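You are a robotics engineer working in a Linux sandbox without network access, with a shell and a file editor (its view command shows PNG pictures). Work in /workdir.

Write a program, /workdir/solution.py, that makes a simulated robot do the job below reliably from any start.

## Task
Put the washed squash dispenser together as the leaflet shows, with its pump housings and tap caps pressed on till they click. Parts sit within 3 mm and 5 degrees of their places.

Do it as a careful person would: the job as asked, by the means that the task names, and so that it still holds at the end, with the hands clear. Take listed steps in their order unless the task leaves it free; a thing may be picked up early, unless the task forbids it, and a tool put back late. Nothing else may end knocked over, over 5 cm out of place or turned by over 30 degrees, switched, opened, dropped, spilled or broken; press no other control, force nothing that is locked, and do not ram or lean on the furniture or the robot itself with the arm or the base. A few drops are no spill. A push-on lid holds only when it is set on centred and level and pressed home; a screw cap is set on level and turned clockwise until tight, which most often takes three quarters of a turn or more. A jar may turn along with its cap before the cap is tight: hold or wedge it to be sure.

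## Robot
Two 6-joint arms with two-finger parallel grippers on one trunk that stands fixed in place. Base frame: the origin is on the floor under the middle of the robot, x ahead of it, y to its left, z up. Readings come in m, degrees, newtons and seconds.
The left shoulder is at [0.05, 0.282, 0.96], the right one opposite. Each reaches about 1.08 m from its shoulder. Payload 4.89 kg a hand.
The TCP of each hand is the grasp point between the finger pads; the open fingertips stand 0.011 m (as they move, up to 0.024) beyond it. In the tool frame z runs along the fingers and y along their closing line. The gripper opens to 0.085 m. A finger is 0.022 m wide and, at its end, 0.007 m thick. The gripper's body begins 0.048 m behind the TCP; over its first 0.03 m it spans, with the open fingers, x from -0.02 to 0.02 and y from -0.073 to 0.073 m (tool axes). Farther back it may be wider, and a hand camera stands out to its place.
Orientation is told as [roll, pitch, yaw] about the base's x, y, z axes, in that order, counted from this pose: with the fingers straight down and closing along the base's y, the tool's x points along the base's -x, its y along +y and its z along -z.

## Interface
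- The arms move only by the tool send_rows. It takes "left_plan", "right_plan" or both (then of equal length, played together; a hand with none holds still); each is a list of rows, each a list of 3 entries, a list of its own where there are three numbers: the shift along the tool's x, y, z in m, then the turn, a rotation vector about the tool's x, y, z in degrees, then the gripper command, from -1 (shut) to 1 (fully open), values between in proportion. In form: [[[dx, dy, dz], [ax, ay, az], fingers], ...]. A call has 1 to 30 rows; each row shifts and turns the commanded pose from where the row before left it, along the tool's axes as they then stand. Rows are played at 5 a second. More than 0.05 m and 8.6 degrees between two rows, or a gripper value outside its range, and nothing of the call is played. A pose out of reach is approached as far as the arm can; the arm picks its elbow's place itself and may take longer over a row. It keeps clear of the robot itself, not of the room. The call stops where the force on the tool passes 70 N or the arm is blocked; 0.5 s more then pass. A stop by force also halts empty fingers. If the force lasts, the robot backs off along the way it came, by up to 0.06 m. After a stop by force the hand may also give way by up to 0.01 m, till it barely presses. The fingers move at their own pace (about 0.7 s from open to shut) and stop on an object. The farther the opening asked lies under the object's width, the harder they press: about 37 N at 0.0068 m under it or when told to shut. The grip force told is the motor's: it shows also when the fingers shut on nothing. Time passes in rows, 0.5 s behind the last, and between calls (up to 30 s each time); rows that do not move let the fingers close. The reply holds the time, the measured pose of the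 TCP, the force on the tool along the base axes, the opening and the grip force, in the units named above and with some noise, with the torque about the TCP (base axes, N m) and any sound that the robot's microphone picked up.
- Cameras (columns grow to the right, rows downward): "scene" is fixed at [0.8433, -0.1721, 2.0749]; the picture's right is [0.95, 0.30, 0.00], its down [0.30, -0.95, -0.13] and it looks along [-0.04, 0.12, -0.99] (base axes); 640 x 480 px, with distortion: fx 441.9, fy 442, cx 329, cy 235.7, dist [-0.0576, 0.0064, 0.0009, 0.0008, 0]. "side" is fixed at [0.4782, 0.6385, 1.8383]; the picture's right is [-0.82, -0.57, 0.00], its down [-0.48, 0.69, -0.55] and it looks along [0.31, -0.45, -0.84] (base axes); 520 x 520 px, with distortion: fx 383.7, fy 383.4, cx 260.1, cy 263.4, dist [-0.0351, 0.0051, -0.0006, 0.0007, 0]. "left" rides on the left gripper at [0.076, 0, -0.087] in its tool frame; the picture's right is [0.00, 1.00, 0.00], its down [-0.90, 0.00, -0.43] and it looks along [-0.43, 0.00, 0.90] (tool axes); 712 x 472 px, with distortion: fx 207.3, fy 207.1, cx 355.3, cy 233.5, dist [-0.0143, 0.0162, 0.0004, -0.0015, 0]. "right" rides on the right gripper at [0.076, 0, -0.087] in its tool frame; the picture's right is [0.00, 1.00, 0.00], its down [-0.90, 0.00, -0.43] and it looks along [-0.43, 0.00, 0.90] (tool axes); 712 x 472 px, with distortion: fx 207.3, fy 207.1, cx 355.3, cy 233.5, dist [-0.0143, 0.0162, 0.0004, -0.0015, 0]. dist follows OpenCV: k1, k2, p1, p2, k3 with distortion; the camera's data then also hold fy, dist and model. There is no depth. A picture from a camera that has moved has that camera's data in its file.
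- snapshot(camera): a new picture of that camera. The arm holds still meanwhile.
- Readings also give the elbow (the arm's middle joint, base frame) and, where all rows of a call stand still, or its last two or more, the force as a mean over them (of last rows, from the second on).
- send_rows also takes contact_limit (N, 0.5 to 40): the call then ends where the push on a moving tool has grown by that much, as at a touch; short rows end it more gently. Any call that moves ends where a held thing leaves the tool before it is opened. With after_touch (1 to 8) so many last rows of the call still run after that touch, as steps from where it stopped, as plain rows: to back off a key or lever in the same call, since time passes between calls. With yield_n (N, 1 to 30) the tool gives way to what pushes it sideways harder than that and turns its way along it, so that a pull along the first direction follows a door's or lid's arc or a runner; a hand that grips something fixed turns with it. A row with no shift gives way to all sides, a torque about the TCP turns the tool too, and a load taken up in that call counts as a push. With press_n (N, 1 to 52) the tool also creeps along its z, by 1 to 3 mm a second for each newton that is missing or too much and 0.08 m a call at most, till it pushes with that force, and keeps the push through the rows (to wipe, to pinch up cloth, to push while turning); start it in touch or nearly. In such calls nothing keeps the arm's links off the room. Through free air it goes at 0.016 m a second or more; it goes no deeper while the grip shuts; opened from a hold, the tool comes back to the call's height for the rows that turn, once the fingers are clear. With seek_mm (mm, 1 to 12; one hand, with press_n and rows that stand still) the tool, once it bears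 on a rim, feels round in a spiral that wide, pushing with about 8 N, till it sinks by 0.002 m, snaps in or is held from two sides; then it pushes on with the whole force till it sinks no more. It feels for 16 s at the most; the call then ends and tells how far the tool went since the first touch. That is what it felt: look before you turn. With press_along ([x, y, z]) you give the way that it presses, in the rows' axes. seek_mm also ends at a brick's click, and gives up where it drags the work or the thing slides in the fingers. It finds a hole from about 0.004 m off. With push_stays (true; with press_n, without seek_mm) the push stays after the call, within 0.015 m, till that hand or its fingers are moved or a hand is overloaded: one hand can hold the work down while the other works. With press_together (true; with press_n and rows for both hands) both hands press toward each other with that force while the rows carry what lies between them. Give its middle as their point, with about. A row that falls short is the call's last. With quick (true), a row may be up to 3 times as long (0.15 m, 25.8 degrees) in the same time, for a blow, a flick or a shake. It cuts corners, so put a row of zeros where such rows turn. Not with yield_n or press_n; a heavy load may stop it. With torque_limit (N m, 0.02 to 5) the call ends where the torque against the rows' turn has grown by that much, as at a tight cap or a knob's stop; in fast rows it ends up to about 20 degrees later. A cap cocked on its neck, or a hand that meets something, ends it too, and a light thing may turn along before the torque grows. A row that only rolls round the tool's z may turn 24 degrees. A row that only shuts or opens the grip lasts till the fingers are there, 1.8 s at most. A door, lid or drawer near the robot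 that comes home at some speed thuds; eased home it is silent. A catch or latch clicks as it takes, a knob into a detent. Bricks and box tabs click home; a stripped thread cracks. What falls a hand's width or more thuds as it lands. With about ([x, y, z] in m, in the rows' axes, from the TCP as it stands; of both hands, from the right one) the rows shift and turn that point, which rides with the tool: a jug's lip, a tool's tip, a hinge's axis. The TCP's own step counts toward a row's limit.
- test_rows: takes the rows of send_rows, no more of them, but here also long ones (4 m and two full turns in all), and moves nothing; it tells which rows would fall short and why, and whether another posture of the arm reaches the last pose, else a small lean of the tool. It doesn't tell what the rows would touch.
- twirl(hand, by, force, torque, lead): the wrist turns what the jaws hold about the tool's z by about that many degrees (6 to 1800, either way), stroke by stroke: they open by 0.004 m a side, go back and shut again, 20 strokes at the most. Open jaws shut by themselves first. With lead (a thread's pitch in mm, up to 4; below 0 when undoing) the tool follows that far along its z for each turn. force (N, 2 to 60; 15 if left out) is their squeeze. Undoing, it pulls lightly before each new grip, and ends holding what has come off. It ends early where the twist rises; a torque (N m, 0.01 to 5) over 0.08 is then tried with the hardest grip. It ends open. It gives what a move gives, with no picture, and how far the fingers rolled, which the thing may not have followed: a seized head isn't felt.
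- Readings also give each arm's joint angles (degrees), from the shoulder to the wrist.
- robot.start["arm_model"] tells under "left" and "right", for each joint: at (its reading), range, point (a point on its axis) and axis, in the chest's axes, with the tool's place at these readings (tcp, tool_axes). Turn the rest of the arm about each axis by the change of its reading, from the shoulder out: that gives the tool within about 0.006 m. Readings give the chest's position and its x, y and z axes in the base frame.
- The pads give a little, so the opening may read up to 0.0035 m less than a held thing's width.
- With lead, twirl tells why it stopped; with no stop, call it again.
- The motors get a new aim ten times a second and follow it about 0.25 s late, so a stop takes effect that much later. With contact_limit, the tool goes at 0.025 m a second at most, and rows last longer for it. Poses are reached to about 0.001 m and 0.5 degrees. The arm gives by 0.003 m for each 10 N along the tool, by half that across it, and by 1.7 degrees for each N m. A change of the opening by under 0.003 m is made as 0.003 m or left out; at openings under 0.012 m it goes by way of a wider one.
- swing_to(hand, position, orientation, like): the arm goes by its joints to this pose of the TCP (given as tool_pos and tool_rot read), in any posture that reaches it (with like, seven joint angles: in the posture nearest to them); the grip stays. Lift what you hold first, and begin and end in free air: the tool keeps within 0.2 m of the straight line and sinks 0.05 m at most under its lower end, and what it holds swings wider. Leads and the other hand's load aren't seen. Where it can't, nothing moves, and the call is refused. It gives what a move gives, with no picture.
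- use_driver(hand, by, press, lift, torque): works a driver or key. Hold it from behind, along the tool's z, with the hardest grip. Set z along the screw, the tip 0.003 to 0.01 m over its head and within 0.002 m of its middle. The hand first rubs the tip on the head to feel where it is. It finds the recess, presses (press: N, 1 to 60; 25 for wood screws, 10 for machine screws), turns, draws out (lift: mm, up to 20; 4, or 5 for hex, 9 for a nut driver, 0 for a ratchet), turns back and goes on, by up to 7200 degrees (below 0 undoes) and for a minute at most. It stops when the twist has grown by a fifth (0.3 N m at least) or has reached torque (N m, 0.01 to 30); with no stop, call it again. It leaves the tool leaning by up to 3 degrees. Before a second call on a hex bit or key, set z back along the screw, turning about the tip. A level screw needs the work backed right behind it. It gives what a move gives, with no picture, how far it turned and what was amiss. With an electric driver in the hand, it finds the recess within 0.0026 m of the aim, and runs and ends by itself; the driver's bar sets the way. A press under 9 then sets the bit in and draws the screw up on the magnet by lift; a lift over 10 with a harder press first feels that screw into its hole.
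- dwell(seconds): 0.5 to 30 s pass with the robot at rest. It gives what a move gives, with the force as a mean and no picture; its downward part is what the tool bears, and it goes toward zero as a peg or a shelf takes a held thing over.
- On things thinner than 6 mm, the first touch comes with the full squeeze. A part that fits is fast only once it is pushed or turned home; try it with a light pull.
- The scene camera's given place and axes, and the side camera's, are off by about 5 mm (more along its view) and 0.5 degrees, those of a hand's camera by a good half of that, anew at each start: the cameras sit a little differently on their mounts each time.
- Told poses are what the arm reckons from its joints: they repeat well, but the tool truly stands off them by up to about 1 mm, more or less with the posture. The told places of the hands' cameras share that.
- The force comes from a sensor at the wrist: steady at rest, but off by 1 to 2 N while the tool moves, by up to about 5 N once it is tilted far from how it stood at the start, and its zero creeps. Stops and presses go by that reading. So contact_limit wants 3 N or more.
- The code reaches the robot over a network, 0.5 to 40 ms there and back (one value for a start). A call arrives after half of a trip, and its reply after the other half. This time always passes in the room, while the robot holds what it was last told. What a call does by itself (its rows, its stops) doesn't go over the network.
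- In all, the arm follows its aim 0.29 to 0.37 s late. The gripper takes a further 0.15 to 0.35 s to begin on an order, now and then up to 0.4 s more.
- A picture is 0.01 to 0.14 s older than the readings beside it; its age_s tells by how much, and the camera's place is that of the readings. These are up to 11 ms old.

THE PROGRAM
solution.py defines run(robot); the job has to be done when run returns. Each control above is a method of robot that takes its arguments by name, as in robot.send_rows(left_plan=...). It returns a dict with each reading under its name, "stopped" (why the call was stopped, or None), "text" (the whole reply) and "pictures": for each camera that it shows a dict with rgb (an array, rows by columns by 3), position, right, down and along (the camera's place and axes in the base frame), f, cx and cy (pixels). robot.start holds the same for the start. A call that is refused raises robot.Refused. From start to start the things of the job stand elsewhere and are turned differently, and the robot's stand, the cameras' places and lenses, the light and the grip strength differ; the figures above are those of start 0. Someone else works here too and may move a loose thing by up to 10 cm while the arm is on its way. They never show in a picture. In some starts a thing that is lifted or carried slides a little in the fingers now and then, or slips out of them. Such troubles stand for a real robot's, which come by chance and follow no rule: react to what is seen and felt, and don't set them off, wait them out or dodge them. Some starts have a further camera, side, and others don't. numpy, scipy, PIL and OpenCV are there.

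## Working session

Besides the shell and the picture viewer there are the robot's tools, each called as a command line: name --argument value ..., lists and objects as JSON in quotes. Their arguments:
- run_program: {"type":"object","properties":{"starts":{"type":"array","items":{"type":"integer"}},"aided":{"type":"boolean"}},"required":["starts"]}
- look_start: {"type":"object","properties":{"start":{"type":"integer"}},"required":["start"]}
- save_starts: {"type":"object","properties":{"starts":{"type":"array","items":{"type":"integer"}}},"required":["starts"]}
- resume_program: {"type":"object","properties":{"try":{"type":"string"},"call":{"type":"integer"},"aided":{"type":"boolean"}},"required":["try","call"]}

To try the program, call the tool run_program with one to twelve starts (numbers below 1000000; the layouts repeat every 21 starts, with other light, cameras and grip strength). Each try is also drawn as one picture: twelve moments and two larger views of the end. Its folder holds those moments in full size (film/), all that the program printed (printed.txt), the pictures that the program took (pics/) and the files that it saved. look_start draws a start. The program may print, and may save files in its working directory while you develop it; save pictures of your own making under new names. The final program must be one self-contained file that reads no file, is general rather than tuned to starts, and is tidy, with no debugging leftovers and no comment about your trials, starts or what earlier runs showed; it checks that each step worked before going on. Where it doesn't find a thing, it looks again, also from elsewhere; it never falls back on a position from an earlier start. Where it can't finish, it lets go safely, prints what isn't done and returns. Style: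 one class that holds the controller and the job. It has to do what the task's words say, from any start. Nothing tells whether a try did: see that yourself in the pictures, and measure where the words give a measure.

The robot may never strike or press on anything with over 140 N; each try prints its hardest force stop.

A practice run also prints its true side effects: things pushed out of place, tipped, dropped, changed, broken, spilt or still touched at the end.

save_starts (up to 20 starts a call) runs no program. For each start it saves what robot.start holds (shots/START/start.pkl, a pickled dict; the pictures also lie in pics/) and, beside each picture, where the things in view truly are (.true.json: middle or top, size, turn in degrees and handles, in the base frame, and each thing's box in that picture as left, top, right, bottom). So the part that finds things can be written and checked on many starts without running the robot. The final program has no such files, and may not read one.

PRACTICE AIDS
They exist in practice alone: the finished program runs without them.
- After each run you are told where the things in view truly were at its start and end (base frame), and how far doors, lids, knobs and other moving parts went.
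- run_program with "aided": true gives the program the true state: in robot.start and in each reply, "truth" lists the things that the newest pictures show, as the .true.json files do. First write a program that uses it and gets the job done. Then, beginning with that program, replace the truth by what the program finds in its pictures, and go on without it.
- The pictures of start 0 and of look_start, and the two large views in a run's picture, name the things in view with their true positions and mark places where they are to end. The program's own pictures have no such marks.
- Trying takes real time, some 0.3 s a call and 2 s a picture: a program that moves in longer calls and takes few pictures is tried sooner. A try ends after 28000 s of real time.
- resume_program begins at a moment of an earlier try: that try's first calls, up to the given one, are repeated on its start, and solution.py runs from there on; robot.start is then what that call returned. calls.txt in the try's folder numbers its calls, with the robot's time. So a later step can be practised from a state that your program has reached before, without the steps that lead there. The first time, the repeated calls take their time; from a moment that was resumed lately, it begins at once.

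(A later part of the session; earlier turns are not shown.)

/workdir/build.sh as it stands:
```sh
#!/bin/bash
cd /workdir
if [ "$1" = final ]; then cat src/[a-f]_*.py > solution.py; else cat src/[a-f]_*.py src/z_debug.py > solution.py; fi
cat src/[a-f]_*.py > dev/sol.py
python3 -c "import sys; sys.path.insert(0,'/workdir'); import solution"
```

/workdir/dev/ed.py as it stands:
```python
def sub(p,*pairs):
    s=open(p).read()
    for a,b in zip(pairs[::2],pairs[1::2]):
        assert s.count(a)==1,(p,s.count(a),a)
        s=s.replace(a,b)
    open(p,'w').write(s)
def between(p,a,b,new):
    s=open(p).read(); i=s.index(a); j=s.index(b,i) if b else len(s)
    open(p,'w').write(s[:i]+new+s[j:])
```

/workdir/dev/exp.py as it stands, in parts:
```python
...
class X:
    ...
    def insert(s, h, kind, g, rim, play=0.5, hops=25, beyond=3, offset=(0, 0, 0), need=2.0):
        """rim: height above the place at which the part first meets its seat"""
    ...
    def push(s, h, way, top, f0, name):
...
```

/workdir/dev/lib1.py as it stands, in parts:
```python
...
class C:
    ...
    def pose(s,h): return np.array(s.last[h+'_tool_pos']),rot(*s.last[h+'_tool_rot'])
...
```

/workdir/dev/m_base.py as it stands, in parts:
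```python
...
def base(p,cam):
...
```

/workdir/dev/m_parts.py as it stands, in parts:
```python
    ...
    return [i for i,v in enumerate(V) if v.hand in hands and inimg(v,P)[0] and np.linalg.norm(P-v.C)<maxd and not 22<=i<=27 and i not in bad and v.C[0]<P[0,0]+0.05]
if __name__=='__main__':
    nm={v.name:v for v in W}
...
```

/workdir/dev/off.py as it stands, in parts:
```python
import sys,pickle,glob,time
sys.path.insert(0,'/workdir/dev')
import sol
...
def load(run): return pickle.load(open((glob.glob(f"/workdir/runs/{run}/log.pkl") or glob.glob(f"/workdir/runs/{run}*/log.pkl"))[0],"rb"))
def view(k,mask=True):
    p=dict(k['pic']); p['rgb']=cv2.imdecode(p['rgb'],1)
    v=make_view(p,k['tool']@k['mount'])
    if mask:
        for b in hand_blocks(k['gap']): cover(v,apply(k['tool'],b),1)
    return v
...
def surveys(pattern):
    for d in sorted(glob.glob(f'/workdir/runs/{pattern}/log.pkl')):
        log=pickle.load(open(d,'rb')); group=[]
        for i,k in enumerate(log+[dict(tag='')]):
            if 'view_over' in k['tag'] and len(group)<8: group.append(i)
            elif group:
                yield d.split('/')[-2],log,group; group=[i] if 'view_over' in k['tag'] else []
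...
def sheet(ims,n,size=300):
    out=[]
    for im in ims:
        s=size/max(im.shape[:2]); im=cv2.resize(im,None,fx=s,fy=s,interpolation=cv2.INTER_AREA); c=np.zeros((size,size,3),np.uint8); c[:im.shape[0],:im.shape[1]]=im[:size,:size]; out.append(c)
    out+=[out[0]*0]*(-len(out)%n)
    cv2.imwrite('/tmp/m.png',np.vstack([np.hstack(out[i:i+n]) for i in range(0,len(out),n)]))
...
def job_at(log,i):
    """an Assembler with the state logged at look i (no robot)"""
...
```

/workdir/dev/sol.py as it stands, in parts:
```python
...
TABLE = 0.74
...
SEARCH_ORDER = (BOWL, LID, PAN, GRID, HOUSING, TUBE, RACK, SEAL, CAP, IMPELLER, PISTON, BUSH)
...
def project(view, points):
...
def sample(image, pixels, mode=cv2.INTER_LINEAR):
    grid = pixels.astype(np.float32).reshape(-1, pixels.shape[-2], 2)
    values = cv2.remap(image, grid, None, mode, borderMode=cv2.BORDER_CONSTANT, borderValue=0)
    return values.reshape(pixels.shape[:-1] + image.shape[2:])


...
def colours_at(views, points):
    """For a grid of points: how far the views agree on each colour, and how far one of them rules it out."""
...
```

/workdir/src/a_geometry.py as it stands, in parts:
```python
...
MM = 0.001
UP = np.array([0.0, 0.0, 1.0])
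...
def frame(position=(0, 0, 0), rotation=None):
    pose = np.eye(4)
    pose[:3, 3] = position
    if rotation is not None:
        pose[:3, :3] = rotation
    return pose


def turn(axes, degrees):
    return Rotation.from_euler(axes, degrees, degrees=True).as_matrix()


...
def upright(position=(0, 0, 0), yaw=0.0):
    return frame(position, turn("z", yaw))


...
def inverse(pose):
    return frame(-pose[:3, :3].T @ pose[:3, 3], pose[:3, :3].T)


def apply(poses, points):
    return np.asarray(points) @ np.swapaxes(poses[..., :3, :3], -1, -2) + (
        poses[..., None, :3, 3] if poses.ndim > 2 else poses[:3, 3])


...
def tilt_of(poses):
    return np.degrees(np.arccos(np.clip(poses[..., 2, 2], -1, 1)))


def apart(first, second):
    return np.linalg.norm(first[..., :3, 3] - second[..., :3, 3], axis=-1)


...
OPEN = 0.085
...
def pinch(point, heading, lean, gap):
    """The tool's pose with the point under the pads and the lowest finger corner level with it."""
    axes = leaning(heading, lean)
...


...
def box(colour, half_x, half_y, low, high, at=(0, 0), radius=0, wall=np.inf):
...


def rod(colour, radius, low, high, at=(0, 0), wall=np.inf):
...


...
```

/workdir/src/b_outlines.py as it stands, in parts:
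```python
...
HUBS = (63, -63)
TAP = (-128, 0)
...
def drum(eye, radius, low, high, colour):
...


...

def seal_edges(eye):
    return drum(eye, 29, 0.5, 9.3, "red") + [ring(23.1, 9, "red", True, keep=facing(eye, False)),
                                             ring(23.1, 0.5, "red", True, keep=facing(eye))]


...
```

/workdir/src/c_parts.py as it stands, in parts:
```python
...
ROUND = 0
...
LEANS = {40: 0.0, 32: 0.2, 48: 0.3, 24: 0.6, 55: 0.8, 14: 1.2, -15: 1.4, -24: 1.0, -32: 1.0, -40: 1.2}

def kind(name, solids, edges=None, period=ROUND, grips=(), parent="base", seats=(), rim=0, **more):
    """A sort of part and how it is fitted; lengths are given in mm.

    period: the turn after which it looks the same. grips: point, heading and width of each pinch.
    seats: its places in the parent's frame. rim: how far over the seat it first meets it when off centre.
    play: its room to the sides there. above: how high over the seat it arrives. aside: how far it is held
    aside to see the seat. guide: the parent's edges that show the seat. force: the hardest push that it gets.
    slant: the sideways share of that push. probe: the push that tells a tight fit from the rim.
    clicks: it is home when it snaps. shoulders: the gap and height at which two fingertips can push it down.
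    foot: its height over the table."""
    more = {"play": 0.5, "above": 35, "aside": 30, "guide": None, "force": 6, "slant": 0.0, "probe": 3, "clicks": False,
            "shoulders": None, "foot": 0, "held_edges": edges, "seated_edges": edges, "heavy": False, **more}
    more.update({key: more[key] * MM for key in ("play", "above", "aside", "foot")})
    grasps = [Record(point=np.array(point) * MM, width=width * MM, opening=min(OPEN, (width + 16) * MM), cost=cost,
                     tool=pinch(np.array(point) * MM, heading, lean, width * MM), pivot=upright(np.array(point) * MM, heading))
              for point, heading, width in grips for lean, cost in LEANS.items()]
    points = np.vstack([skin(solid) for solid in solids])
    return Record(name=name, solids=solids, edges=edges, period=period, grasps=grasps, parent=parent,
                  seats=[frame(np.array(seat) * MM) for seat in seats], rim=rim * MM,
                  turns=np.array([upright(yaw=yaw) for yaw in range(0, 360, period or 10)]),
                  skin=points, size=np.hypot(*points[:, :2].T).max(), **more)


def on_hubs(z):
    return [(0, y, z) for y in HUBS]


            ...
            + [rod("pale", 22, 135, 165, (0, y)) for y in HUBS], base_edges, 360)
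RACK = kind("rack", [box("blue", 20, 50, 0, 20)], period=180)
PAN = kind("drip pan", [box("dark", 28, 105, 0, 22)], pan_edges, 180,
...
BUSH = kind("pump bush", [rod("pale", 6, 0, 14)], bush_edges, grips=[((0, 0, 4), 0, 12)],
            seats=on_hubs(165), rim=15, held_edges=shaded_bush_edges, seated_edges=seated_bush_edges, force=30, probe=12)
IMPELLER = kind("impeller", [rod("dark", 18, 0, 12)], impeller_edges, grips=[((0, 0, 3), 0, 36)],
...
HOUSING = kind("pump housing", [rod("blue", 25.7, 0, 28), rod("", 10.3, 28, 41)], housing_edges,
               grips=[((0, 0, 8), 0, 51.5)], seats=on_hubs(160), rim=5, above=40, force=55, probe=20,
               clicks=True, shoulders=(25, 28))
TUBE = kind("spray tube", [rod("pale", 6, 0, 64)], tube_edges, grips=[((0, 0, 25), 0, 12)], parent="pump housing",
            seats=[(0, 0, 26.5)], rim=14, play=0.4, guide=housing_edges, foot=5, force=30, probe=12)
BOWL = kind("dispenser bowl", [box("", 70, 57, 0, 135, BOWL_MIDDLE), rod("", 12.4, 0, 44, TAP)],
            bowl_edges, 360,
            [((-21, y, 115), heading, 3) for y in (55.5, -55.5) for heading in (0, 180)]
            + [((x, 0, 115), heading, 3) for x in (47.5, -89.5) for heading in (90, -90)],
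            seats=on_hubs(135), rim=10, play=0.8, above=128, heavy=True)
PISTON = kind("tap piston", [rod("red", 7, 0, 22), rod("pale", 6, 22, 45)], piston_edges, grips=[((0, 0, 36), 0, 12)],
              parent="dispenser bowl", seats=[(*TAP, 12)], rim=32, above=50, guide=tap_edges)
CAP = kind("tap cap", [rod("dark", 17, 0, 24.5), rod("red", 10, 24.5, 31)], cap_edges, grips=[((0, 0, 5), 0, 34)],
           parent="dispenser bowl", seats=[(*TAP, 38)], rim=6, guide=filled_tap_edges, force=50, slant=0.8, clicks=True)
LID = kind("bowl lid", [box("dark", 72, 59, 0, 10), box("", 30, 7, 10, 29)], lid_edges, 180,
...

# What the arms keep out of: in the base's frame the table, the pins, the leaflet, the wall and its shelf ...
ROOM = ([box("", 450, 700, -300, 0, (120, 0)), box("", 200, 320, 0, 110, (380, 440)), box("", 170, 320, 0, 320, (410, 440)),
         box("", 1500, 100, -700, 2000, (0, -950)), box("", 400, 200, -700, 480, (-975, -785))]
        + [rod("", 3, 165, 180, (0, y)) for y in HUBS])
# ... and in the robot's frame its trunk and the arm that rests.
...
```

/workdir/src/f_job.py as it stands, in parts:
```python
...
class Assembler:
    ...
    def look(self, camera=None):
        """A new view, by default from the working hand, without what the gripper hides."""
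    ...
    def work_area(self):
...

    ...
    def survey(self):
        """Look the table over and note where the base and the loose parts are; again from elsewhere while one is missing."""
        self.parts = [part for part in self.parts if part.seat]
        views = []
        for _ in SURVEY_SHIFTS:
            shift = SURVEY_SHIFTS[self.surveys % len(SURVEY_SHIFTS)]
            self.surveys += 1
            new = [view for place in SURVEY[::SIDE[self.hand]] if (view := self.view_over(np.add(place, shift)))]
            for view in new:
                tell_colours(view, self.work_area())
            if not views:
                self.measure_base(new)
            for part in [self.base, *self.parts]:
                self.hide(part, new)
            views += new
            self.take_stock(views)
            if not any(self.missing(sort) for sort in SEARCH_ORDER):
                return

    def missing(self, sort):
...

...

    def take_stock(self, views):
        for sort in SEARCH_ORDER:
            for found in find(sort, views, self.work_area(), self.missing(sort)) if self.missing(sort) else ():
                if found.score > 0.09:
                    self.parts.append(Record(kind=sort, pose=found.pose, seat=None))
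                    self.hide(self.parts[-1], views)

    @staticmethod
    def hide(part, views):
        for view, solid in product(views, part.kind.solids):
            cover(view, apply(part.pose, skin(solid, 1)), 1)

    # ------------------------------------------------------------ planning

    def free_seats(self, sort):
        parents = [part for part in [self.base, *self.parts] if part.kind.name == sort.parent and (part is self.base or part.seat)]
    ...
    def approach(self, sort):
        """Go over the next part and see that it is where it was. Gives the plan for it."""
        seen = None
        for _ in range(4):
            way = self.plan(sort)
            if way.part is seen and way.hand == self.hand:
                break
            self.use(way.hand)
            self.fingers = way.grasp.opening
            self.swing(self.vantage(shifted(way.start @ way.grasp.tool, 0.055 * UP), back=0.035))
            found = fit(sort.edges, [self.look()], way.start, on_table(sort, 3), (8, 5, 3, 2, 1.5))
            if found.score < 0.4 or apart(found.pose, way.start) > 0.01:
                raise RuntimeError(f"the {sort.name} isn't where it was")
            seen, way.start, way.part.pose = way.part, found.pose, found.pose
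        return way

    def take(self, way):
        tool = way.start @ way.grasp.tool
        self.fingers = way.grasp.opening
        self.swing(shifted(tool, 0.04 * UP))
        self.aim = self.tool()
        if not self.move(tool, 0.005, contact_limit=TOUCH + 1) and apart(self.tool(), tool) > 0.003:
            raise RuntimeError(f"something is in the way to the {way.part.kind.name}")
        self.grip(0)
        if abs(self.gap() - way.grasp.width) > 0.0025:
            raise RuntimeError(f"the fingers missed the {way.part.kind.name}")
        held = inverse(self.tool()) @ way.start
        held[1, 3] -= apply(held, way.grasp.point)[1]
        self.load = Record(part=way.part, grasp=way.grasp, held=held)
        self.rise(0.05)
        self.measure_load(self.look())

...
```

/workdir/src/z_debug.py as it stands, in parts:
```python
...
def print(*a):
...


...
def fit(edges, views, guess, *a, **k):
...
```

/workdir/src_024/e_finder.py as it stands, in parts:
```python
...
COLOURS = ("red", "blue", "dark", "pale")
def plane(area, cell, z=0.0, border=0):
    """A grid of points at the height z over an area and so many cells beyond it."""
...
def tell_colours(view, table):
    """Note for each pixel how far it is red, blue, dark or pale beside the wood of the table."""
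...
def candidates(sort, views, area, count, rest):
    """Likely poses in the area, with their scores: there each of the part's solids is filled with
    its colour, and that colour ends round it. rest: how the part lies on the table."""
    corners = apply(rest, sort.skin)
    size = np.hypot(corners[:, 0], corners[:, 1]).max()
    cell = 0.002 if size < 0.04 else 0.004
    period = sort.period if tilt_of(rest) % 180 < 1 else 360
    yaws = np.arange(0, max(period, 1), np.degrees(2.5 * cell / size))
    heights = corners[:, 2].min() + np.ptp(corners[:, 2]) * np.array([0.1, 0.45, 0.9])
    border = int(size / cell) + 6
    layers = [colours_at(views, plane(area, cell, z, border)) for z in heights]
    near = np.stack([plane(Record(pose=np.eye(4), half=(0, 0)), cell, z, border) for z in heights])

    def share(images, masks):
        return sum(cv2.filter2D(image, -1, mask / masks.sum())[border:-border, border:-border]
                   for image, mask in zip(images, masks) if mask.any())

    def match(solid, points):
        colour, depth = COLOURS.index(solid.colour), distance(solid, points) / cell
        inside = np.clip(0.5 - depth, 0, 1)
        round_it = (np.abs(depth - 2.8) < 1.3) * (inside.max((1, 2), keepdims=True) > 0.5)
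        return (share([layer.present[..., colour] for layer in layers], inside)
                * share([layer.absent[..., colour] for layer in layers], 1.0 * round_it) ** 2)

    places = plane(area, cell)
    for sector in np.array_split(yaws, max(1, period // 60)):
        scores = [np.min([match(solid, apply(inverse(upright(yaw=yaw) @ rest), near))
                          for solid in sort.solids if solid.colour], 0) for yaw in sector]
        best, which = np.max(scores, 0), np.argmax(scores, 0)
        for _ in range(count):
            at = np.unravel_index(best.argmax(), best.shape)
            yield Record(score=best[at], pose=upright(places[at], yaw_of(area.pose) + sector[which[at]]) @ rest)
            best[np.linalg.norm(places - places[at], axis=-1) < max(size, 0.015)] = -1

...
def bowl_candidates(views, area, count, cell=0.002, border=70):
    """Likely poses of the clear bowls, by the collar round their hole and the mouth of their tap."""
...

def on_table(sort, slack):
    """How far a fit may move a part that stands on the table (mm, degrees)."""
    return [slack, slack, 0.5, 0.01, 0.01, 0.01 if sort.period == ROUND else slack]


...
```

```bash
cd /workdir && cat > /tmp/e.py <<'E'
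import sys; sys.path.insert(0,'/workdir/dev')
from ed import *
sub('src/a_geometry.py','''def apart(first, second):''','''def lies(pose):
    """Whether a part at this pose is on its side."""
    return tilt_of(pose) > 45


def apart(first, second):''')
sub('src/b_outlines.py','''def seal_edges(eye):''','''def drums(*sections):
    return lambda eye: [edge for section in sections for edge in drum(eye, *section)]


def seal_edges(eye):''')
p='src/c_parts.py'
between(p,'def kind(name','def on_hubs(z):','''def pinches(grips, rest=frame()):
    """The grasps, in the part's frame, for pinches (point, heading, width) on a part that rests like this."""
    return [Record(width=width * MM, opening=min(OPEN, (width + 16) * MM), cost=cost,
                   tool=inverse(rest) @ pinch(np.array(point) * MM, heading, lean, width * MM),
                   pivot=inverse(rest) @ upright(np.array(point) * MM, heading))
            for point, heading, width in grips for lean, cost in LEANS.items()]


def fallen(height, radius, edges, grips, ends_alike=False):
    """How a round part lies on its side: along x, with its middle over the origin.
    grips: how far from the middle, how high and how wide it is pinched then."""
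    rest = frame(np.array([-height / 2, 0, radius]) * MM, turn("y", 90))
    return Record(rest=rest, edges=edges, turns=np.array([inverse(rest) @ upright(yaw=yaw) @ rest for yaw in (0, 180)[:1 + ends_alike]]),
                  grasps=pinches([((x, 0, z), heading, width) for x, z, width in grips for heading in (0, 180)], rest))


def kind(name, solids, edges=None, period=ROUND, grips=(), parent="base", seats=(), rim=0, **more):
    """A sort of part and how it is fitted; lengths are given in mm.

    period: the turn after which it looks the same. grips: point, heading and width of each pinch.
    seats: its places in the parent's frame. rim: how far over the seat it first meets it when off centre.
    play: its room to the sides there. above: how high over the seat it arrives. aside: how far it is held
    aside to see the seat. guide: the parent's edges that show the seat. force: the hardest push that it gets.
    slant: the sideways share of that push. probe: the push that tells a tight fit from the rim.
    clicks: it is home when it snaps. shoulders: the gap and height at which two fingertips can push it down.
    foot: its height over the table. fallen: how it lies when it has fallen over."""
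    more = {"play": 0.5, "above": 35, "aside": 30, "guide": None, "force": 6, "slant": 0.0, "probe": 3, "clicks": False,
            "shoulders": None, "foot": 0, "fallen": None, "held_edges": edges, "seated_edges": edges, "heavy": False, **more}
    more.update({key: more[key] * MM for key in ("play", "above", "aside", "foot")})
    points = np.vstack([skin(solid) for solid in solids])
    return Record(name=name, solids=solids, edges=edges, period=period, grasps=pinches(grips), parent=parent,
                  seats=[frame(np.array(seat) * MM) for seat in seats], rim=rim * MM,
                  turns=np.array([upright(yaw=yaw) for yaw in range(0, 360, period or 10)]),
                  skin=points, size=np.hypot(*points[:, :2].T).max(), **more)


''')
sub(p,'''RACK = kind("rack", [box("blue", 20, 50, 0, 20)], period=180)''',
'''RACK = kind("rack", [box("blue", 20, 50, 0, 3)] + [rod("", 10, 0, 20, (0, y)) for y in (25, -25)], period=180)''',
'''seated_edges=seated_bush_edges, force=30, probe=12)''','''seated_edges=seated_bush_edges, force=30, probe=12,
            fallen=fallen(14, 6, drums((6, 0, 14, "white")), [(5, 2, 12)], ends_alike=True))''',
'''clicks=True, shoulders=(25, 28))''','''clicks=True, shoulders=(25, 28), fallen=fallen(41, 25.7, drums((25.3, 0, 28, "blue")), [(-2, 19, 51.5)]))''',
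'''foot=5, force=30, probe=12)''','''foot=5, force=30, probe=12,
            fallen=fallen(64, 6, drums((6, 0, 64, "white")), [(x, 2, 12) for x in (4, 15, 26)], ends_alike=True))''',
'''rod("", 12.4, 0, 44, TAP)],''','''rod("", 12.4, 0, 44, TAP), box("", 14, 7, 0, 18, (-104, 0))],''',
'''above=50, guide=tap_edges)''','''above=50, guide=tap_edges,
              fallen=fallen(45, 6.8, drums((6.8, 0, 22, "red"), (6, 22, 45, "white")), [(13, 2.5, 12)]))''',
'''slant=0.8, clicks=True)''','''slant=0.8, clicks=True,
           fallen=fallen(31, 17, cap_edges, [(3, 11, 34)]))''',
'''# What the arms keep out of: in the base's frame the table, the pins, the leaflet, the wall and its shelf ...
ROOM = ([box("", 450, 700, -300, 0, (120, 0)), box("", 200, 320, 0, 110, (380, 440)), box("", 170, 320, 0, 320, (410, 440)),
         box("", 1500, 100, -700, 2000, (0, -950)), box("", 400, 200, -700, 480, (-975, -785))]
        + [rod("", 3, 165, 180, (0, y)) for y in HUBS])''',
'''# What the arms keep out of: in the base's frame the leaflet, the table, the wall, its shelf and the pins ...
LEAFLET = kind("leaflet", [box("", 200, 320, 0, 110, (380, 440)), box("", 170, 320, 0, 320, (410, 440))])
ROOM = ([box("", 450, 700, -300, 0, (120, 0)), box("", 1500, 100, -700, 2000, (0, -950)), box("", 400, 200, -700, 480, (-975, -785))]
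        + [rod("", 3, 165, 180, (0, y)) for y in HUBS] + LEAFLET.solids)''')
p='src/e_finder.py'
sub(p,'period = sort.period if tilt_of(rest) % 180 < 1 else 360','period = 360 if lies(rest) else sort.period')
between(p,'def on_table(sort, slack):',None,'''def fit_loose(sort, views, guess, slack, **options):
    """Fit a part that stands or lies on the table. slack: how far it may be from the guess (mm, degrees)."""
    if lies(guess):
        return fit(sort.fallen.edges, views, guess, [slack, slack, 3, 0.01, 1.5, 4 * slack], pivot=inverse(sort.fallen.rest), **options)
    return fit(sort.edges, views, guess, [slack, slack, 0.5, 0.01, 0.01, slack if sort.period else 0.01], **options)


def find(sort, views, area, count=1):
    """The best poses of a sort of part in the area, by its colours and its outline together."""
    searches = [bowl_candidates(views, area, count + 2) if sort is BOWL else candidates(sort, views, area, count + 2, frame(sort.foot * UP))]
    if sort.fallen:
        searches.append(candidates(sort, views, area, count + 2, sort.fallen.rest))
    found = [each for search in searches for each in sorted(search, key=lambda each: -each.score)[:count + 8]]
    for each in found if sort.edges else ():
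        outline = fit_loose(sort, views, each.pose, 4)
        each.pose, each.score = outline.pose, each.score * outline.score
    chosen = []
    for each in sorted(found, key=lambda each: -each.score):
        if not any(overlap(sort, each.pose, other.pose) for other in chosen):
            chosen.append(each)
    return chosen[:count]


def overlap(sort, first, second):
    body = sort.solids[0]
    axis = np.linspace(body.centre * [1, 1, 0], body.centre * [1, 1, 0] + sort.skin[:, 2].max() * UP, 7)
    gaps = apply(first, axis)[:, None, :2] - apply(second, axis)[:, :2]
    return np.linalg.norm(gaps, axis=-1).min() < 1.9 * (body.half[:2].min() + body.radius)
''')
p='src/f_job.py'
sub(p,'''            for part in [self.base, *self.parts]:
                self.hide(part, new)''','''            for part in [self.base, Record(kind=LEAFLET, pose=self.base.pose), *self.parts]:
                self.hide(part, new)''',
'found = fit(sort.edges, [self.look()], way.start, on_table(sort, 3), (8, 5, 3, 2, 1.5))','found = fit_loose(sort, [self.look()], way.start, 3, reaches=(8, 5, 3, 2, 1.5))',
'held[1, 3] -= apply(held, way.grasp.point)[1]','held[1, 3] -= (held @ way.grasp.pivot)[1, 3]')
E
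python3 /tmp/e.py && ./build.sh && cat > dev/stock.py <<'E'
"""stock.py PATTERN [max surveys per run]: true and best false scores of the small parts in logged surveys"""
import sys; sys.path.insert(0,'/workdir/dev')
from off import *
from multiprocessing import Pool
cv2.setNumThreads(1)
SMALL=(HOUSING,TUBE,CAP,PISTON,BUSH)
def prepared(log,g):
    nxt=log[min(g[-1]+1,len(log)-1)]
    j=job_at(log,g[-1]); j.base.pose=nxt['base']; j.load=None; j.parts=[p for p in j.parts if p.seat]
    vs=[view(log[i]) for i in g]
    for v in vs: tell_colours(v,j.work_area())
    for p in [j.base,Record(kind=LEAFLET,pose=j.base.pose),*j.parts]: j.hide(p,vs)
    truth={(t['name'],tuple(t['centre'])):t for i in g for t in log[i]['truth'] or []}
    return j,vs,list(truth.values())
def mid(sort,pose): return apply(pose,[0,0,sort.skin[:,2].max()/2])
def one(a):
    run,g=a; log=load(run); j,vs,truth=prepared(log,g); out=[]; t0=time.time()
    def srch(sort,views,area,count=1):
        if sort not in SMALL: return FIND(sort,views,area,count)
        ov=sol.overlap; sol.overlap=lambda s,a,b: lies(a)==lies(b) and ov(s,a,b)
        f=FIND(sort,views,area,8); sol.overlap=ov
        T=[t for t in truth if t['name']==sort.name and t['centre'][2]<0.8]
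        def true(x): return any(np.hypot(*(mid(sort,x.pose)[:2]-t['centre'][:2]))<0.006 and (t['tilt']>45)==lies(x.pose) for t in T) if sort is not CAP and (T or sort is not HOUSING) else (not lies(x.pose) and any(x is y for y in [y for y in f if not lies(y.pose)][:count]))
        good=[x for x in f if true(x)]; bad=[x for x in f if not true(x)]
        out.append(f"{sort.name.split()[-1][:4]} "+'/'.join(f"{x.score:.2f}"+'L'*int(lies(x.pose)) for x in good)+"("+' '.join(f"{max([x.score for x in bad if lies(x.pose)==l],default=0):.2f}" for l in (0,1))+")"+('!' if len(good)<count or bad and good and bad[0].score>good[min(count,len(good))-1].score else ''))
        chosen=[]
        for x in f:
            if not any(ov(sort,x.pose,o.pose) for o in chosen): chosen.append(x)
        return chosen[:count]
    sol.find=srch; j.take_stock(vs)
    return f"{run[1:].replace('_start','s')} {g[0]} "+' '.join(out)+f" {time.time()-t0:.0f}s"
FIND=sol.find
if __name__=='__main__':
    jobs=[]; seen={}
    for pat in sys.argv[1].split(','):
        for run,log,g in surveys(pat):
            seen[run]=seen.get(run,0)+1
            if len(g)>=7 and seen[run]<=int((sys.argv+[1])[2]): jobs.append((run,g))
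    for line in Pool(2).imap(one,jobs): print(line,flush=True)
E
sed -i 's/if sort not in SMALL/if not any(sort is s for s in SMALL)/' dev/stock.py; time python3 dev/stock.py '024*' 2
```

```text
24s10 0 hous 0.67/0.66(0.13 0.31) tube 0.65/0.60(0.14 0.21) cap 0.61/0.56(0.00 0.27) pist 0.25/0.13(0.02 0.08) bush 0.81/0.78(0.09 0.53) 31s
24s10 28 hous 0.66/0.65(0.14 0.26) tube 0.52/0.50(0.09 0.23) cap 0.59/0.42(0.01 0.23) pist 0.24/0.19(0.01 0.11) bush 0.80/0.54(0.10 0.46) 26s
24s11 0 hous 0.73/0.64(0.11 0.29) tube 0.58/0.56(0.08 0.18) cap 0.55/0.54(0.00 0.24) pist 0.22/0.21(0.01 0.06) bush 0.79/0.74(0.08 0.44) 32s
24s11 27 hous 0.64/0.58(0.14 0.25) tube 0.40/0.29(0.21 0.26) cap 0.58/0.48(0.00 0.29) pist 0.21/0.16(0.01 0.12) bush 0.79/0.56(0.08 0.45) 27s
24s12 0 hous 0.66/0.65(0.14 0.32) tube 0.68/0.66(0.12 0.19) cap 0.58/0.58(0.00 0.22) pist 0.27/0.20(0.02 0.08) bush 0.79/0.71(0.12 0.42) 32s
24s13 0 hous 0.68/0.53(0.13 0.32) tube 0.62/0.59(0.28 0.15) cap 0.57/0.50(0.00 0.24) pist 0.21/0.10(0.00 0.07) bush 0.86/0.65(0.07 0.46) 31s
24s13 28 hous 0.56(0.29 0.30)! tube 0.47/0.46(0.13 0.23) cap 0.58/0.54(0.00 0.27) pist 0.20/0.17(0.00 0.08) bush 0.82/0.67(0.10 0.47) 29s
24s15 0 hous 0.63/0.62(0.12 0.24) tube 0.47/0.41(0.10 0.27) cap 0.52/0.46(0.01 0.20) pist 0.24/0.20(0.01 0.13) bush 0.60/0.59(0.06 0.45) 33s
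24s15 76 tube 0.56L(0.10 0.17) cap 0.48/0.41(0.01 0.24) pist 0.15(0.00 0.07)! 19s
24s16 0 hous 0.68/0.58(0.15 0.31) tube 0.70/0.55(0.32 0.28) cap 0.57/0.56(0.00 0.24) pist 0.20(0.02 0.12)! bush 0.72/0.69(0.48 0.61) 31s
24s16 8 hous 0.64/0.63(0.14 0.33) tube 0.62/0.50(0.13 0.31) cap 0.62/0.57(0.01 0.30) pist 0.23/0.22(0.06 0.11) bush 0.78/0.70(0.23 0.41) 31s
24s17 0 hous 0.65/0.64(0.12 0.36) tube 0.47/0.42(0.09 0.32) cap 0.55/0.49(0.00 0.23) pist 0.16/0.13(0.01 0.05) bush 0.64/0.45(0.10 0.40) 32s
24s17 9 hous 0.67/0.66(0.14 0.26) tube 0.35/0.29(0.18 0.33)! cap 0.39/0.38(0.00 0.23) pist 0.14/0.10(0.01 0.06) bush 0.20(0.11 0.36)! 29s
24s18 0 hous 0.73/0.59(0.16 0.24) tube 0.64/0.62(0.10 0.23) cap 0.60/0.58(0.00 0.25) pist 0.22/0.18(0.02 0.09) bush 0.74/0.56(0.08 0.42) 29s
24s6 0 hous 0.57/0.53(0.19 0.27) tube 0.68/0.66(0.16 0.21) cap 0.66/0.49(0.00 0.29) pist 0.24/0.20(0.01 0.07) bush 0.51/0.46(0.06 0.31) 30s
24s7 0 hous 0.68/0.62(0.16 0.25) tube 0.67/0.64(0.18 0.18) cap 0.57/0.55(0.03 0.27) pist 0.30/0.22(0.02 0.11) bush 0.78/0.61(0.09 0.41) 31s
24s7 28 hous 0.61/0.58(0.14 0.30) tube 0.55/0.47(0.17 0.23) cap 0.58/0.54(0.01 0.19) pist 0.26/0.23(0.02 0.17) bush 0.67/0.67(0.07 0.41) 27s
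24s8 0 hous 0.76/0.65(0.11 0.24) tube 0.52/0.43(0.26 0.19) cap 0.55/0.49(0.00 0.26) pist 0.18/0.10(0.01 0.06) bush 0.64/0.63(0.06 0.47) 29s
24s9 0 hous 0.65/0.61(0.11 0.29) tube 0.65/0.63(0.14 0.25) cap 0.55/0.42(0.00 0.16) pist 0.30/0.23(0.01 0.09) bush 0.79/0.76(0.07 0.45) 29s
24s9 20 hous 0.80/0.69(0.16 0.29) tube 0.57/0.52(0.12 0.17) cap 0.55/0.52(0.00 0.26) pist 0.30/0.16(0.03 0.36)! bush 0.78/0.70(0.10 0.46) 25s
real	5m1.277s
user	9m35.170s
sys	0m10.153s
```

```bash
cd /workdir && cat > /tmp/a.py <<'E'
import sys; sys.path.insert(0,'/workdir/dev')
from stock import *
ims=[]
for run in ('024_start17','024_start13','024_start16','024_start8'):
    log=load(run); j,vs,truth=prepared(log,list(range(8)))
    for t in [t for t in truth if t['name']=='tap piston']:
        P=np.array([*t['centre'][:2],TABLE]); area=Record(pose=frame(P),half=(0.012,0.012))
        c=max(candidates(PISTON,vs,area,1,frame()),key=lambda x:x.score); o=fit_loose(PISTON,vs,c.pose,4)
        print(run,P,'%.2f %.2f/%d'%(c.score,o.score,o.count),(o.pose[:3,3]-P)/MM)
        ws=[v for v in vs if sample(v.free,project(v,P[None]+[0,0,.02]),cv2.INTER_NEAREST)[0]]
        ws.sort(key=lambda v:np.linalg.norm(v.pose[:3,3]-P))
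        for v in (ws+ws[-1:]*3)[:4]:
            u=project(v,P+[0,0,.022]).astype(int); x0,y0=np.maximum(u-16,0)
            a=v.rgb[y0:y0+32,x0:x0+32,::-1]; col=v.colours[y0:y0+32,x0:x0+32]
            b=(255*np.stack([col[...,3],col[...,3],np.maximum(col[...,0],col[...,3])],-1)).astype(np.uint8)
            ims+=[cv2.resize(x,None,fx=6,fy=6,interpolation=cv2.INTER_CUBIC) for x in (a,b)]
sheet(ims,8,150)
E
python3 /tmp/a.py
```

```text
024_start17 [ 0.8 -0.2  0.7] 0.20 0.63/139 [ 0.7 -1.1 -0. ]
024_start17 [ 0.9 -0.4  0.7] 0.25 0.58/126 [ 0.9 -1.7  0.5]
024_start13 [ 0.7 -0.3  0.7] 0.25 0.85/141 [ 0.1  1.  -0.1]
024_start13 [ 0.6 -0.1  0.7] 0.14 0.73/47 [0.5 1.3 0.1]
024_start16 [ 0.6 -0.5  0.7] 0.00 0.56/20 [0.6 1.4 0. ]
024_start16 [ 0.6 -0.3  0.7] 0.26 0.76/115 [-0.3 -0.2 -0.2]
024_start8 [ 0.6 -0.2  0.7] 0.14 0.68/52 [0.5 0.  0. ]
024_start8 [ 0.8 -0.3  0.7] 0.25 0.72/191 [-0.5  0.2 -0.3]
```

View /tmp/m.png

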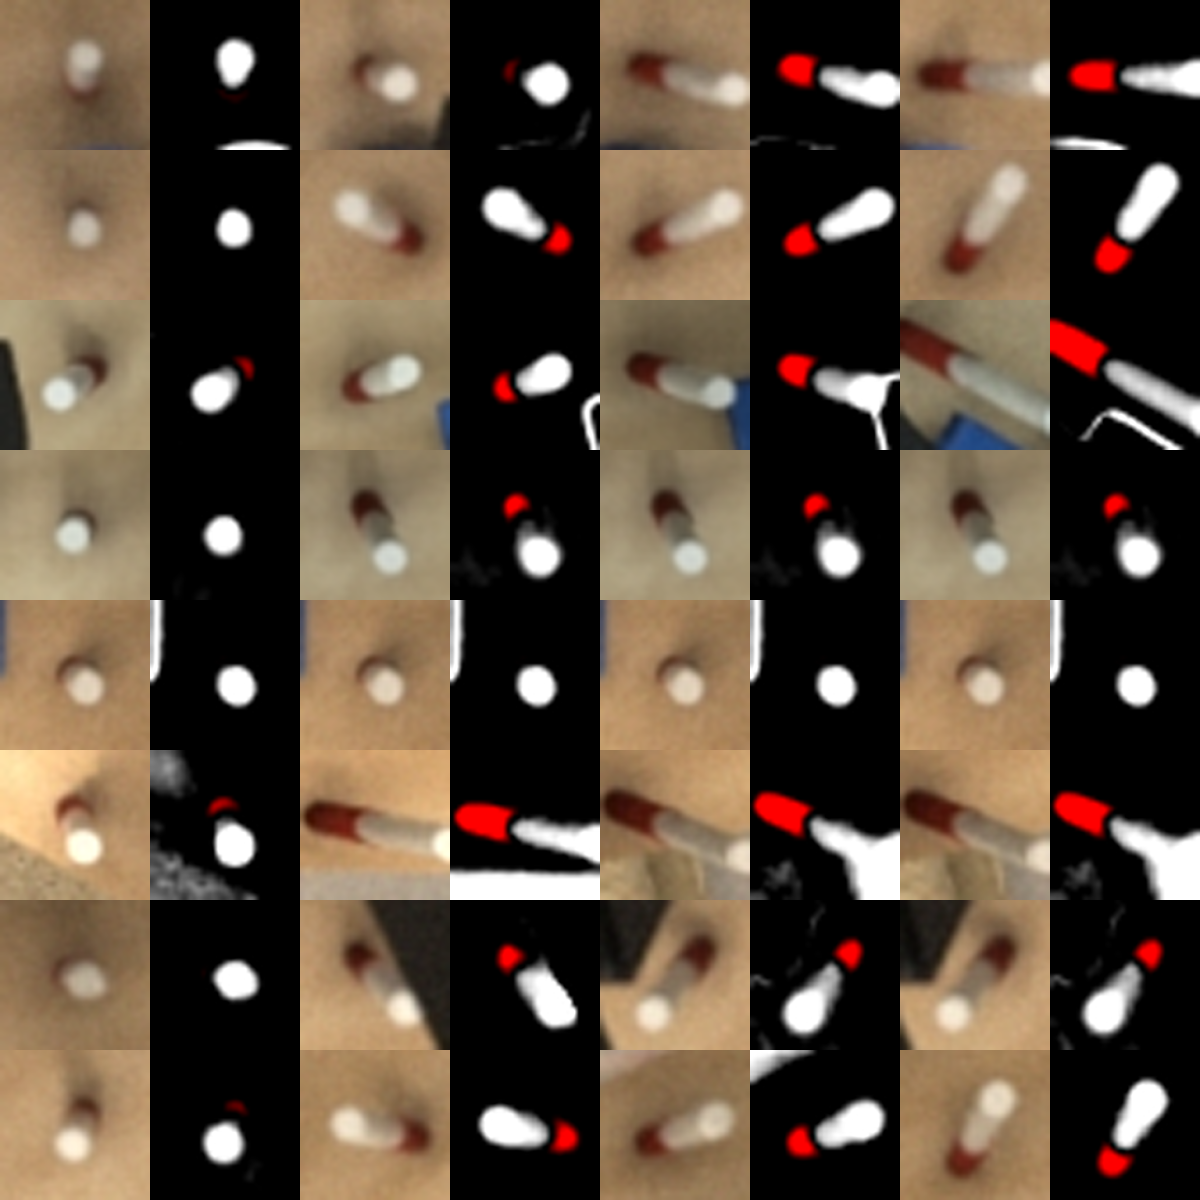

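```bash
cd /workdir && cat > /tmp/e.py <<'E'
import sys; sys.path.insert(0,'/workdir/dev')
from ed import *
p='src/e_finder.py'
sub(p,'''        return (share([layer.present[..., colour] for layer in layers], inside)
                * share([layer.absent[..., colour] for layer in layers], 1.0 * round_it) ** 2)
''','''        shown = {name: share([layer.present[..., COLOURS.index(name)] for layer in layers], inside) for name in colours}
        in_sight = np.maximum(1 + shown[solid.colour] - sum(shown.values()), 0.25)
        return shown[solid.colour] / in_sight * share([layer.absent[..., colour] for layer in layers], 1.0 * round_it) ** 2
''','''    places = plane(area, cell)
    for sector''','''    places, colours = plane(area, cell), {solid.colour for solid in sort.solids if solid.colour}
    for sector''')
E
python3 /tmp/e.py && ./build.sh && time python3 dev/stock.py '024_start1[5367],024_start[89]' 2; python3 - <<'E'
import glob,re,numpy as np
from collections import defaultdict
R=defaultdict(list)
for f in glob.glob('/workdir/runs/024*/notes.txt'):
    for l in open(f):
        m=re.match(r'   find ([a-z ]+) (.*)',l)
        if m: R[m[1]]+=[float(x.split('@')[0]) for x in m[2].split()]
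for k in R: print(k,len(R[k]),np.sort(R[k])[:6],np.median(R[k]))
E
```

```text
24s13 0 hous 0.68/0.53(0.13 0.32) tube 0.62/0.59(0.28 0.15) cap 0.88/0.87(0.00 0.42) pist 0.30/0.14(0.00 0.08) bush 0.86/0.65(0.07 0.46) 32s
24s13 28 hous 0.56(0.29 0.30)! tube 0.47/0.46(0.13 0.23) cap 0.89/0.75(0.00 0.45) pist 0.23/0.22(0.00 0.08) bush 0.82/0.67(0.10 0.47) 28s
24s15 0 hous 0.63/0.62(0.12 0.24) tube 0.47/0.41(0.10 0.27) cap 0.78/0.64(0.00 0.33) pist 0.25/0.22(0.01 0.13) bush 0.60/0.59(0.06 0.45) 31s
24s15 76 tube 0.56L(0.10 0.17) cap 0.78/0.68(0.01 0.27) pist 0.23(0.01 0.08)! 20s
24s16 0 hous 0.68/0.58(0.15 0.31) tube 0.70/0.55(0.32 0.28) cap 0.92/0.89(0.05 0.38) pist 0.31(0.04 0.14)! bush 0.72/0.69(0.48 0.61) 32s
24s16 8 hous 0.64/0.63(0.14 0.33) tube 0.62/0.50(0.13 0.31) cap 0.81/0.77(0.00 0.39) pist 0.25/0.23(0.06 0.11) bush 0.78/0.70(0.23 0.41) 32s
24s17 0 hous 0.65/0.64(0.12 0.36) tube 0.47/0.42(0.09 0.32) cap 0.83/0.74(0.00 0.37) pist 0.26/0.18(0.02 0.06) bush 0.64/0.45(0.10 0.40) 32s
24s17 9 hous 0.67/0.66(0.14 0.26) tube 0.35/0.29(0.18 0.33)! cap 0.54/0.44(0.00 0.27) pist 0.19/0.16(0.01 0.07) bush 0.20(0.11 0.36)! 29s
24s8 0 hous 0.76/0.65(0.11 0.24) tube 0.52/0.43(0.26 0.19) cap 0.86/0.85(0.00 0.43) pist 0.26/0.18(0.01 0.07) bush 0.64/0.63(0.06 0.47) 30s
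24s9 0 hous 0.65/0.61(0.11 0.29) tube 0.65/0.63(0.14 0.25) cap 0.91/0.91(0.00 0.34) pist 0.41/0.31(0.01 0.11) bush 0.79/0.76(0.07 0.45) 29s
24s9 20 hous 0.80/0.69(0.16 0.29) tube 0.57/0.52(0.12 0.17) cap 0.86/0.82(0.00 0.42) pist 0.45/0.17(0.05 0.36)! bush 0.78/0.70(0.10 0.46) 23s
base 12 [0.4  0.4  0.41 0.41 0.42 0.43] 0.435
dispenser bowl 110 [0.37 0.42 0.44 0.51 0.51 0.51] 0.7
bowl lid 120 [0.74 0.75 0.75 0.77 0.77 0.78] 0.92
drip pan 13 [0.47 0.55 0.61 0.62 0.66 0.7 ] 0.75
drip grid 14 [0.5  0.54 0.56 0.56 0.64 0.65] 0.685
pump housing 81 [0.29 0.3  0.34 0.37 0.44 0.46] 0.65
spray tube 98 [0.06 0.08 0.09 0.1  0.1  0.1 ] 0.545
rack 64 [0.5  0.51 0.53 0.53 0.54 0.54] 0.66
bowl seal 93 [0. 0. 0. 0. 0. 0.] 0.01
tap cap 110 [0.35 0.35 0.38 0.39 0.39 0.41] 0.55
impeller 80 [0.72 0.73 0.73 0.75 0.76 0.77] 0.88
tap piston 150 [0. 0. 0. 0. 0. 0.] 0.17
pump bush 73 [0.09 0.09 0.09 0.1  0.1  0.11] 0.67
real	2m49.940s
user	5m15.991s
sys	0m6.184s
```

```bash
cd /workdir && cat > /tmp/a.py <<'E'
import sys; sys.path.insert(0,'/workdir/dev')
from stock import *
np.set_printoptions(precision=2)
for run in ('024_start17','024_start13','024_start8','024_start15'):
    log=load(run); j,vs,truth=prepared(log,list(range(8)))
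    for t in [t for t in truth if t['name']=='tap piston']:
        P=np.array([*t['centre'][:2],TABLE]); area=Record(pose=frame(P),half=(0.012,0.012))
        c=max(candidates(PISTON,vs,area,1,frame()),key=lambda x:x.score); o=fit_loose(PISTON,vs,c.pose,4)
        out=[]
        for z in (0.0045,0.012,0.02,0.03,0.0405):
            pts=plane(Record(pose=o.pose,half=(0.016,0.016)),0.002,z); r=np.hypot(*np.moveaxis(pts-o.pose[:3,3],-1,0)[:2]); L=colours_at(vs,pts)
            ins=r<0.0065; ring=(r>0.010)&(r<0.015)
            out.append('z%d r%.2f p%.2f a%.2f'%(z*1000,L.present[ins][:,0].mean(),L.present[ins][:,3].mean(),L.absent[ring][:,0 if z<0.022 else 3].mean()))
        print('%.2f %.2f'%(c.score,o.score),' | '.join(out))
E
python3 /tmp/a.py
```

```text
0.28 0.62 z4 r0.39 p0.15 a1.00 | z12 r0.25 p0.26 a1.00 | z20 r0.01 p0.51 a1.00 | z30 r0.00 p0.77 a1.00 | z40 r0.00 p0.92 a1.00
0.43 0.58 z4 r0.49 p0.23 a1.00 | z12 r0.29 p0.35 a1.00 | z20 r0.02 p0.63 a1.00 | z30 r0.00 p0.84 a1.00 | z40 r0.00 p0.91 a1.00
0.36 0.85 z4 r0.44 p0.11 a1.00 | z12 r0.27 p0.24 a1.00 | z20 r0.02 p0.49 a1.00 | z30 r0.00 p0.75 a1.00 | z40 r0.00 p0.90 a1.00
0.18 0.72 z4 r0.17 p0.38 a1.00 | z12 r0.11 p0.43 a1.00 | z20 r0.01 p0.52 a1.00 | z30 r0.00 p0.71 a1.00 | z40 r0.00 p0.88 a1.00
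0.27 0.65 z4 r0.27 p0.26 a1.00 | z12 r0.15 p0.39 a1.00 | z20 r0.01 p0.60 a1.00 | z30 r0.00 p0.82 a1.00 | z40 r0.00 p0.92 a1.00
0.36 0.72 z4 r0.49 p0.08 a1.00 | z12 r0.27 p0.25 a1.00 | z20 r0.00 p0.55 a1.00 | z30 r0.00 p0.79 a1.00 | z40 r0.00 p0.93 a1.00
0.38 0.65 z4 r0.48 p0.04 a1.00 | z12 r0.38 p0.14 a0.93 | z20 r0.01 p0.46 a0.91 | z30 r0.00 p0.78 a0.89 | z40 r0.00 p0.93 a0.88
0.33 0.76 z4 r0.47 p0.07 a1.00 | z12 r0.31 p0.18 a1.00 | z20 r0.00 p0.52 a0.99 | z30 r0.00 p0.81 a0.99 | z40 r0.00 p0.95 a0.98
```

```bash
cd /workdir && cat > /tmp/e.py <<'E'
import sys; sys.path.insert(0,'/workdir/dev')
from ed import *
p='src/e_finder.py'
sub(p,'[0.1, 0.45, 0.9]','[0.1, 0.54, 0.9]')
p='src/f_job.py'
between(p,'    def take_stock(self, views):','    @staticmethod','''    def take_stock(self, views):
        """Note the parts that plainly stand somewhere, then the likeliest of those that are still missing."""
        for last, sort in product((False, True), SEARCH_ORDER):
            for found in find(sort, views, self.work_area(), self.missing(sort)) if self.missing(sort) else ():
                if found.score > 0.13 if last else found.score > 0.25 and not lies(found.pose):
                    self.parts.append(Record(kind=sort, pose=found.pose, seat=None))
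                    self.hide(self.parts[-1], views)

''')
sub('dev/stock.py',"""        if not any(sort is s for s in SMALL): return FIND(sort,views,area,count)
""","""        if not any(sort is s for s in SMALL):
            f=FIND(sort,views,area,count+1); out.append(f"{sort.name.split()[-1][:2]} {f[count-1].score:.2f}({f[-1].score:.2f})"); return f[:count]
""")
E
python3 /tmp/e.py && ./build.sh && time python3 dev/stock.py '024_start1[5367],024_start[89],018_start14' 2 | sed 's/0\././g'
```

```text
24s13 0 bo .60(.00) li .95(.18) pa .61(.13) gr .65(.19) hous .68/.52(.12 .32) tube .63/.59(.28 .16) ra .69(.25) se .85(.01) cap .87/.86(.00 .37) im .91(.91) pist .39/.22(.01 .08) bush .86/.65(.19 .46) pist .22(.00 .04) 38smultiprocessing.pool.RemoteTraceback: 
"""
Traceback (most recent call last):
  File "/workdir/dev/stock.py", line 31, in one
    sol.find=srch; j.take_stock(vs)
                   ~~~~~~~~~~~~^^^^
  File "/workdir/dev/sol.py", line 1058, in take_stock
    for found in find(sort, views, self.work_area(), self.missing(sort)) if self.missing(sort) else ():
                 ~~~~^^^^^^^^^^^^^^^^^^^^^^^^^^^^^^^^^^^^^^^^^^^^^^^^^^^
  File "/workdir/dev/stock.py", line 20, in srch
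    f=FIND(sort,views,area,count+1); out.append(f"{sort.name.split()[-1][:2]} {f[count-1].score:.2f}({f[-1].score:.2f})"); return f[:count]
                                                                               ~^^^^^^^^^
IndexError: list index out of range
"""

The above exception was the direct cause of the following exception:

Traceback (most recent call last):
  File "/workdir/dev/stock.py", line 40, in <module>
    for line in Pool(2).imap(one,jobs): print(line,flush=True)
                ~~~~~~~~~~~~^^^^^^^^^^
IndexError: list index out of range

real	0m38.793s
user	1m14.890s
sys	0m1.866s
```

```bash
cd /workdir && sed -i 's/{f\[count-1\].score:.2f}({f\[-1\].score:.2f})/{f[:count][-1].score:.2f}({f[-1].score*(len(f)>count):.2f})/' dev/stock.py && time python3 dev/stock.py '024_start1[5367],024_start[89],018_start14' 2 | sed 's/0\././g' | sed -E 's/(bo|li|pa|gr|ra|se|im) \.[4-9][0-9]\(\.[01][0-9]\) //g'
```

```text
24s13 0 hous .68/.52(.12 .32) tube .63/.59(.28 .16) ra .69(.25) cap .87/.86(.00 .37) pist .39/.22(.01 .08) bush .86/.65(.19 .46) pist .22(.00 .04) 40s
24s13 28 hous .56(.34 .30)! tube .45/.42(.12 .23) ra .61(.24) cap .88/.74(.00 .42) pist .38/.32(.00 .08) bush .82/.68(.10 .47) se .00(.00) 30s
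24s15 0 hous .62/.62(.12 .24) tube .47/.39(.10 .27) ra .71(.26) cap .77/.63(.00 .32) pist .34/.32(.03 .13) bush .61/.58(.06 .46) 33s
24s15 76 tube .56L(.10 .20) ra .84(.32) cap .75/.66(.01 .27) pist .34(.00 .08)! tube .56L(.06 .03) pist (.00 .00)! 32s
24s16 0 gr .55(.27) hous .68/.57(.14 .30) tube .70/.57(.32 .28) ra .70(.28) cap .92/.88(.05 .34) pist .44(.02 .14)! bush .73/.70(.48 .61) pist .00(.02 .02)! 44s
24s16 8 gr .51(.30) hous .64/.62(.14 .32) tube .59/.51(.14 .31) ra .66(.28) cap .80/.75(.00 .39) pist .30/.26(.01 .11) bush .78/.71(.23 .41) 36s
24s17 0 hous .65/.64(.12 .36) tube .48/.42(.09 .30) ra .71(.28) cap .82/.73(.00 .35) pist .38/.28(.01 .06) bush .65/.45(.09 .41) 37s
24s17 9 hous .67/.63(.14 .28) tube .34/.27(.18 .33)! ra .56(.23) cap .54/.43(.00 .27) pist .28/.17(.00 .07) bush .36/.22(.19 .34)! tube (.18 .33)! pist .17(.00 .05) bush .22(.11 .34)! 51s
24s8 0 hous .75/.65(.11 .24) tube .54/.43(.28 .19) ra .69(.26) cap .84/.84(.00 .37) pist .36/.24(.01 .07) bush .64/.64(.18 .47) pist .24(.00 .05) 44s
24s9 0 hous .65/.61(.12 .30) tube .66/.63(.20 .21) ra .70(.28) cap .90/.90(.00 .31) pist .58/.42(.01 .10) bush .78/.77(.07 .46) 36s
24s9 20 hous .79/.68(.15 .27) tube .55/.52(.11 .17) cap .84/.79(.00 .38) pist .49/.18(.00 .36)! bush .78/.71(.43 .56) pist .18(.00 .07) 42s
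18s14 0 hous .66/.57(.17 .30) tube .77/.70(.11 .19) ra .72(.26) cap .95/.89(.00 .41) pist .70/.57(.02 .14) bush .82/.77(.06 .51) 36s
18s14 44 hous .66/.64(.12 .31) tube .64/.55(.10 .21) ra .63(.23) cap .91/.83(.01 .35) pist .61/.45(.02 .25) 24s
real	4m16.098s
user	8m1.151s
sys	0m8.523s
```

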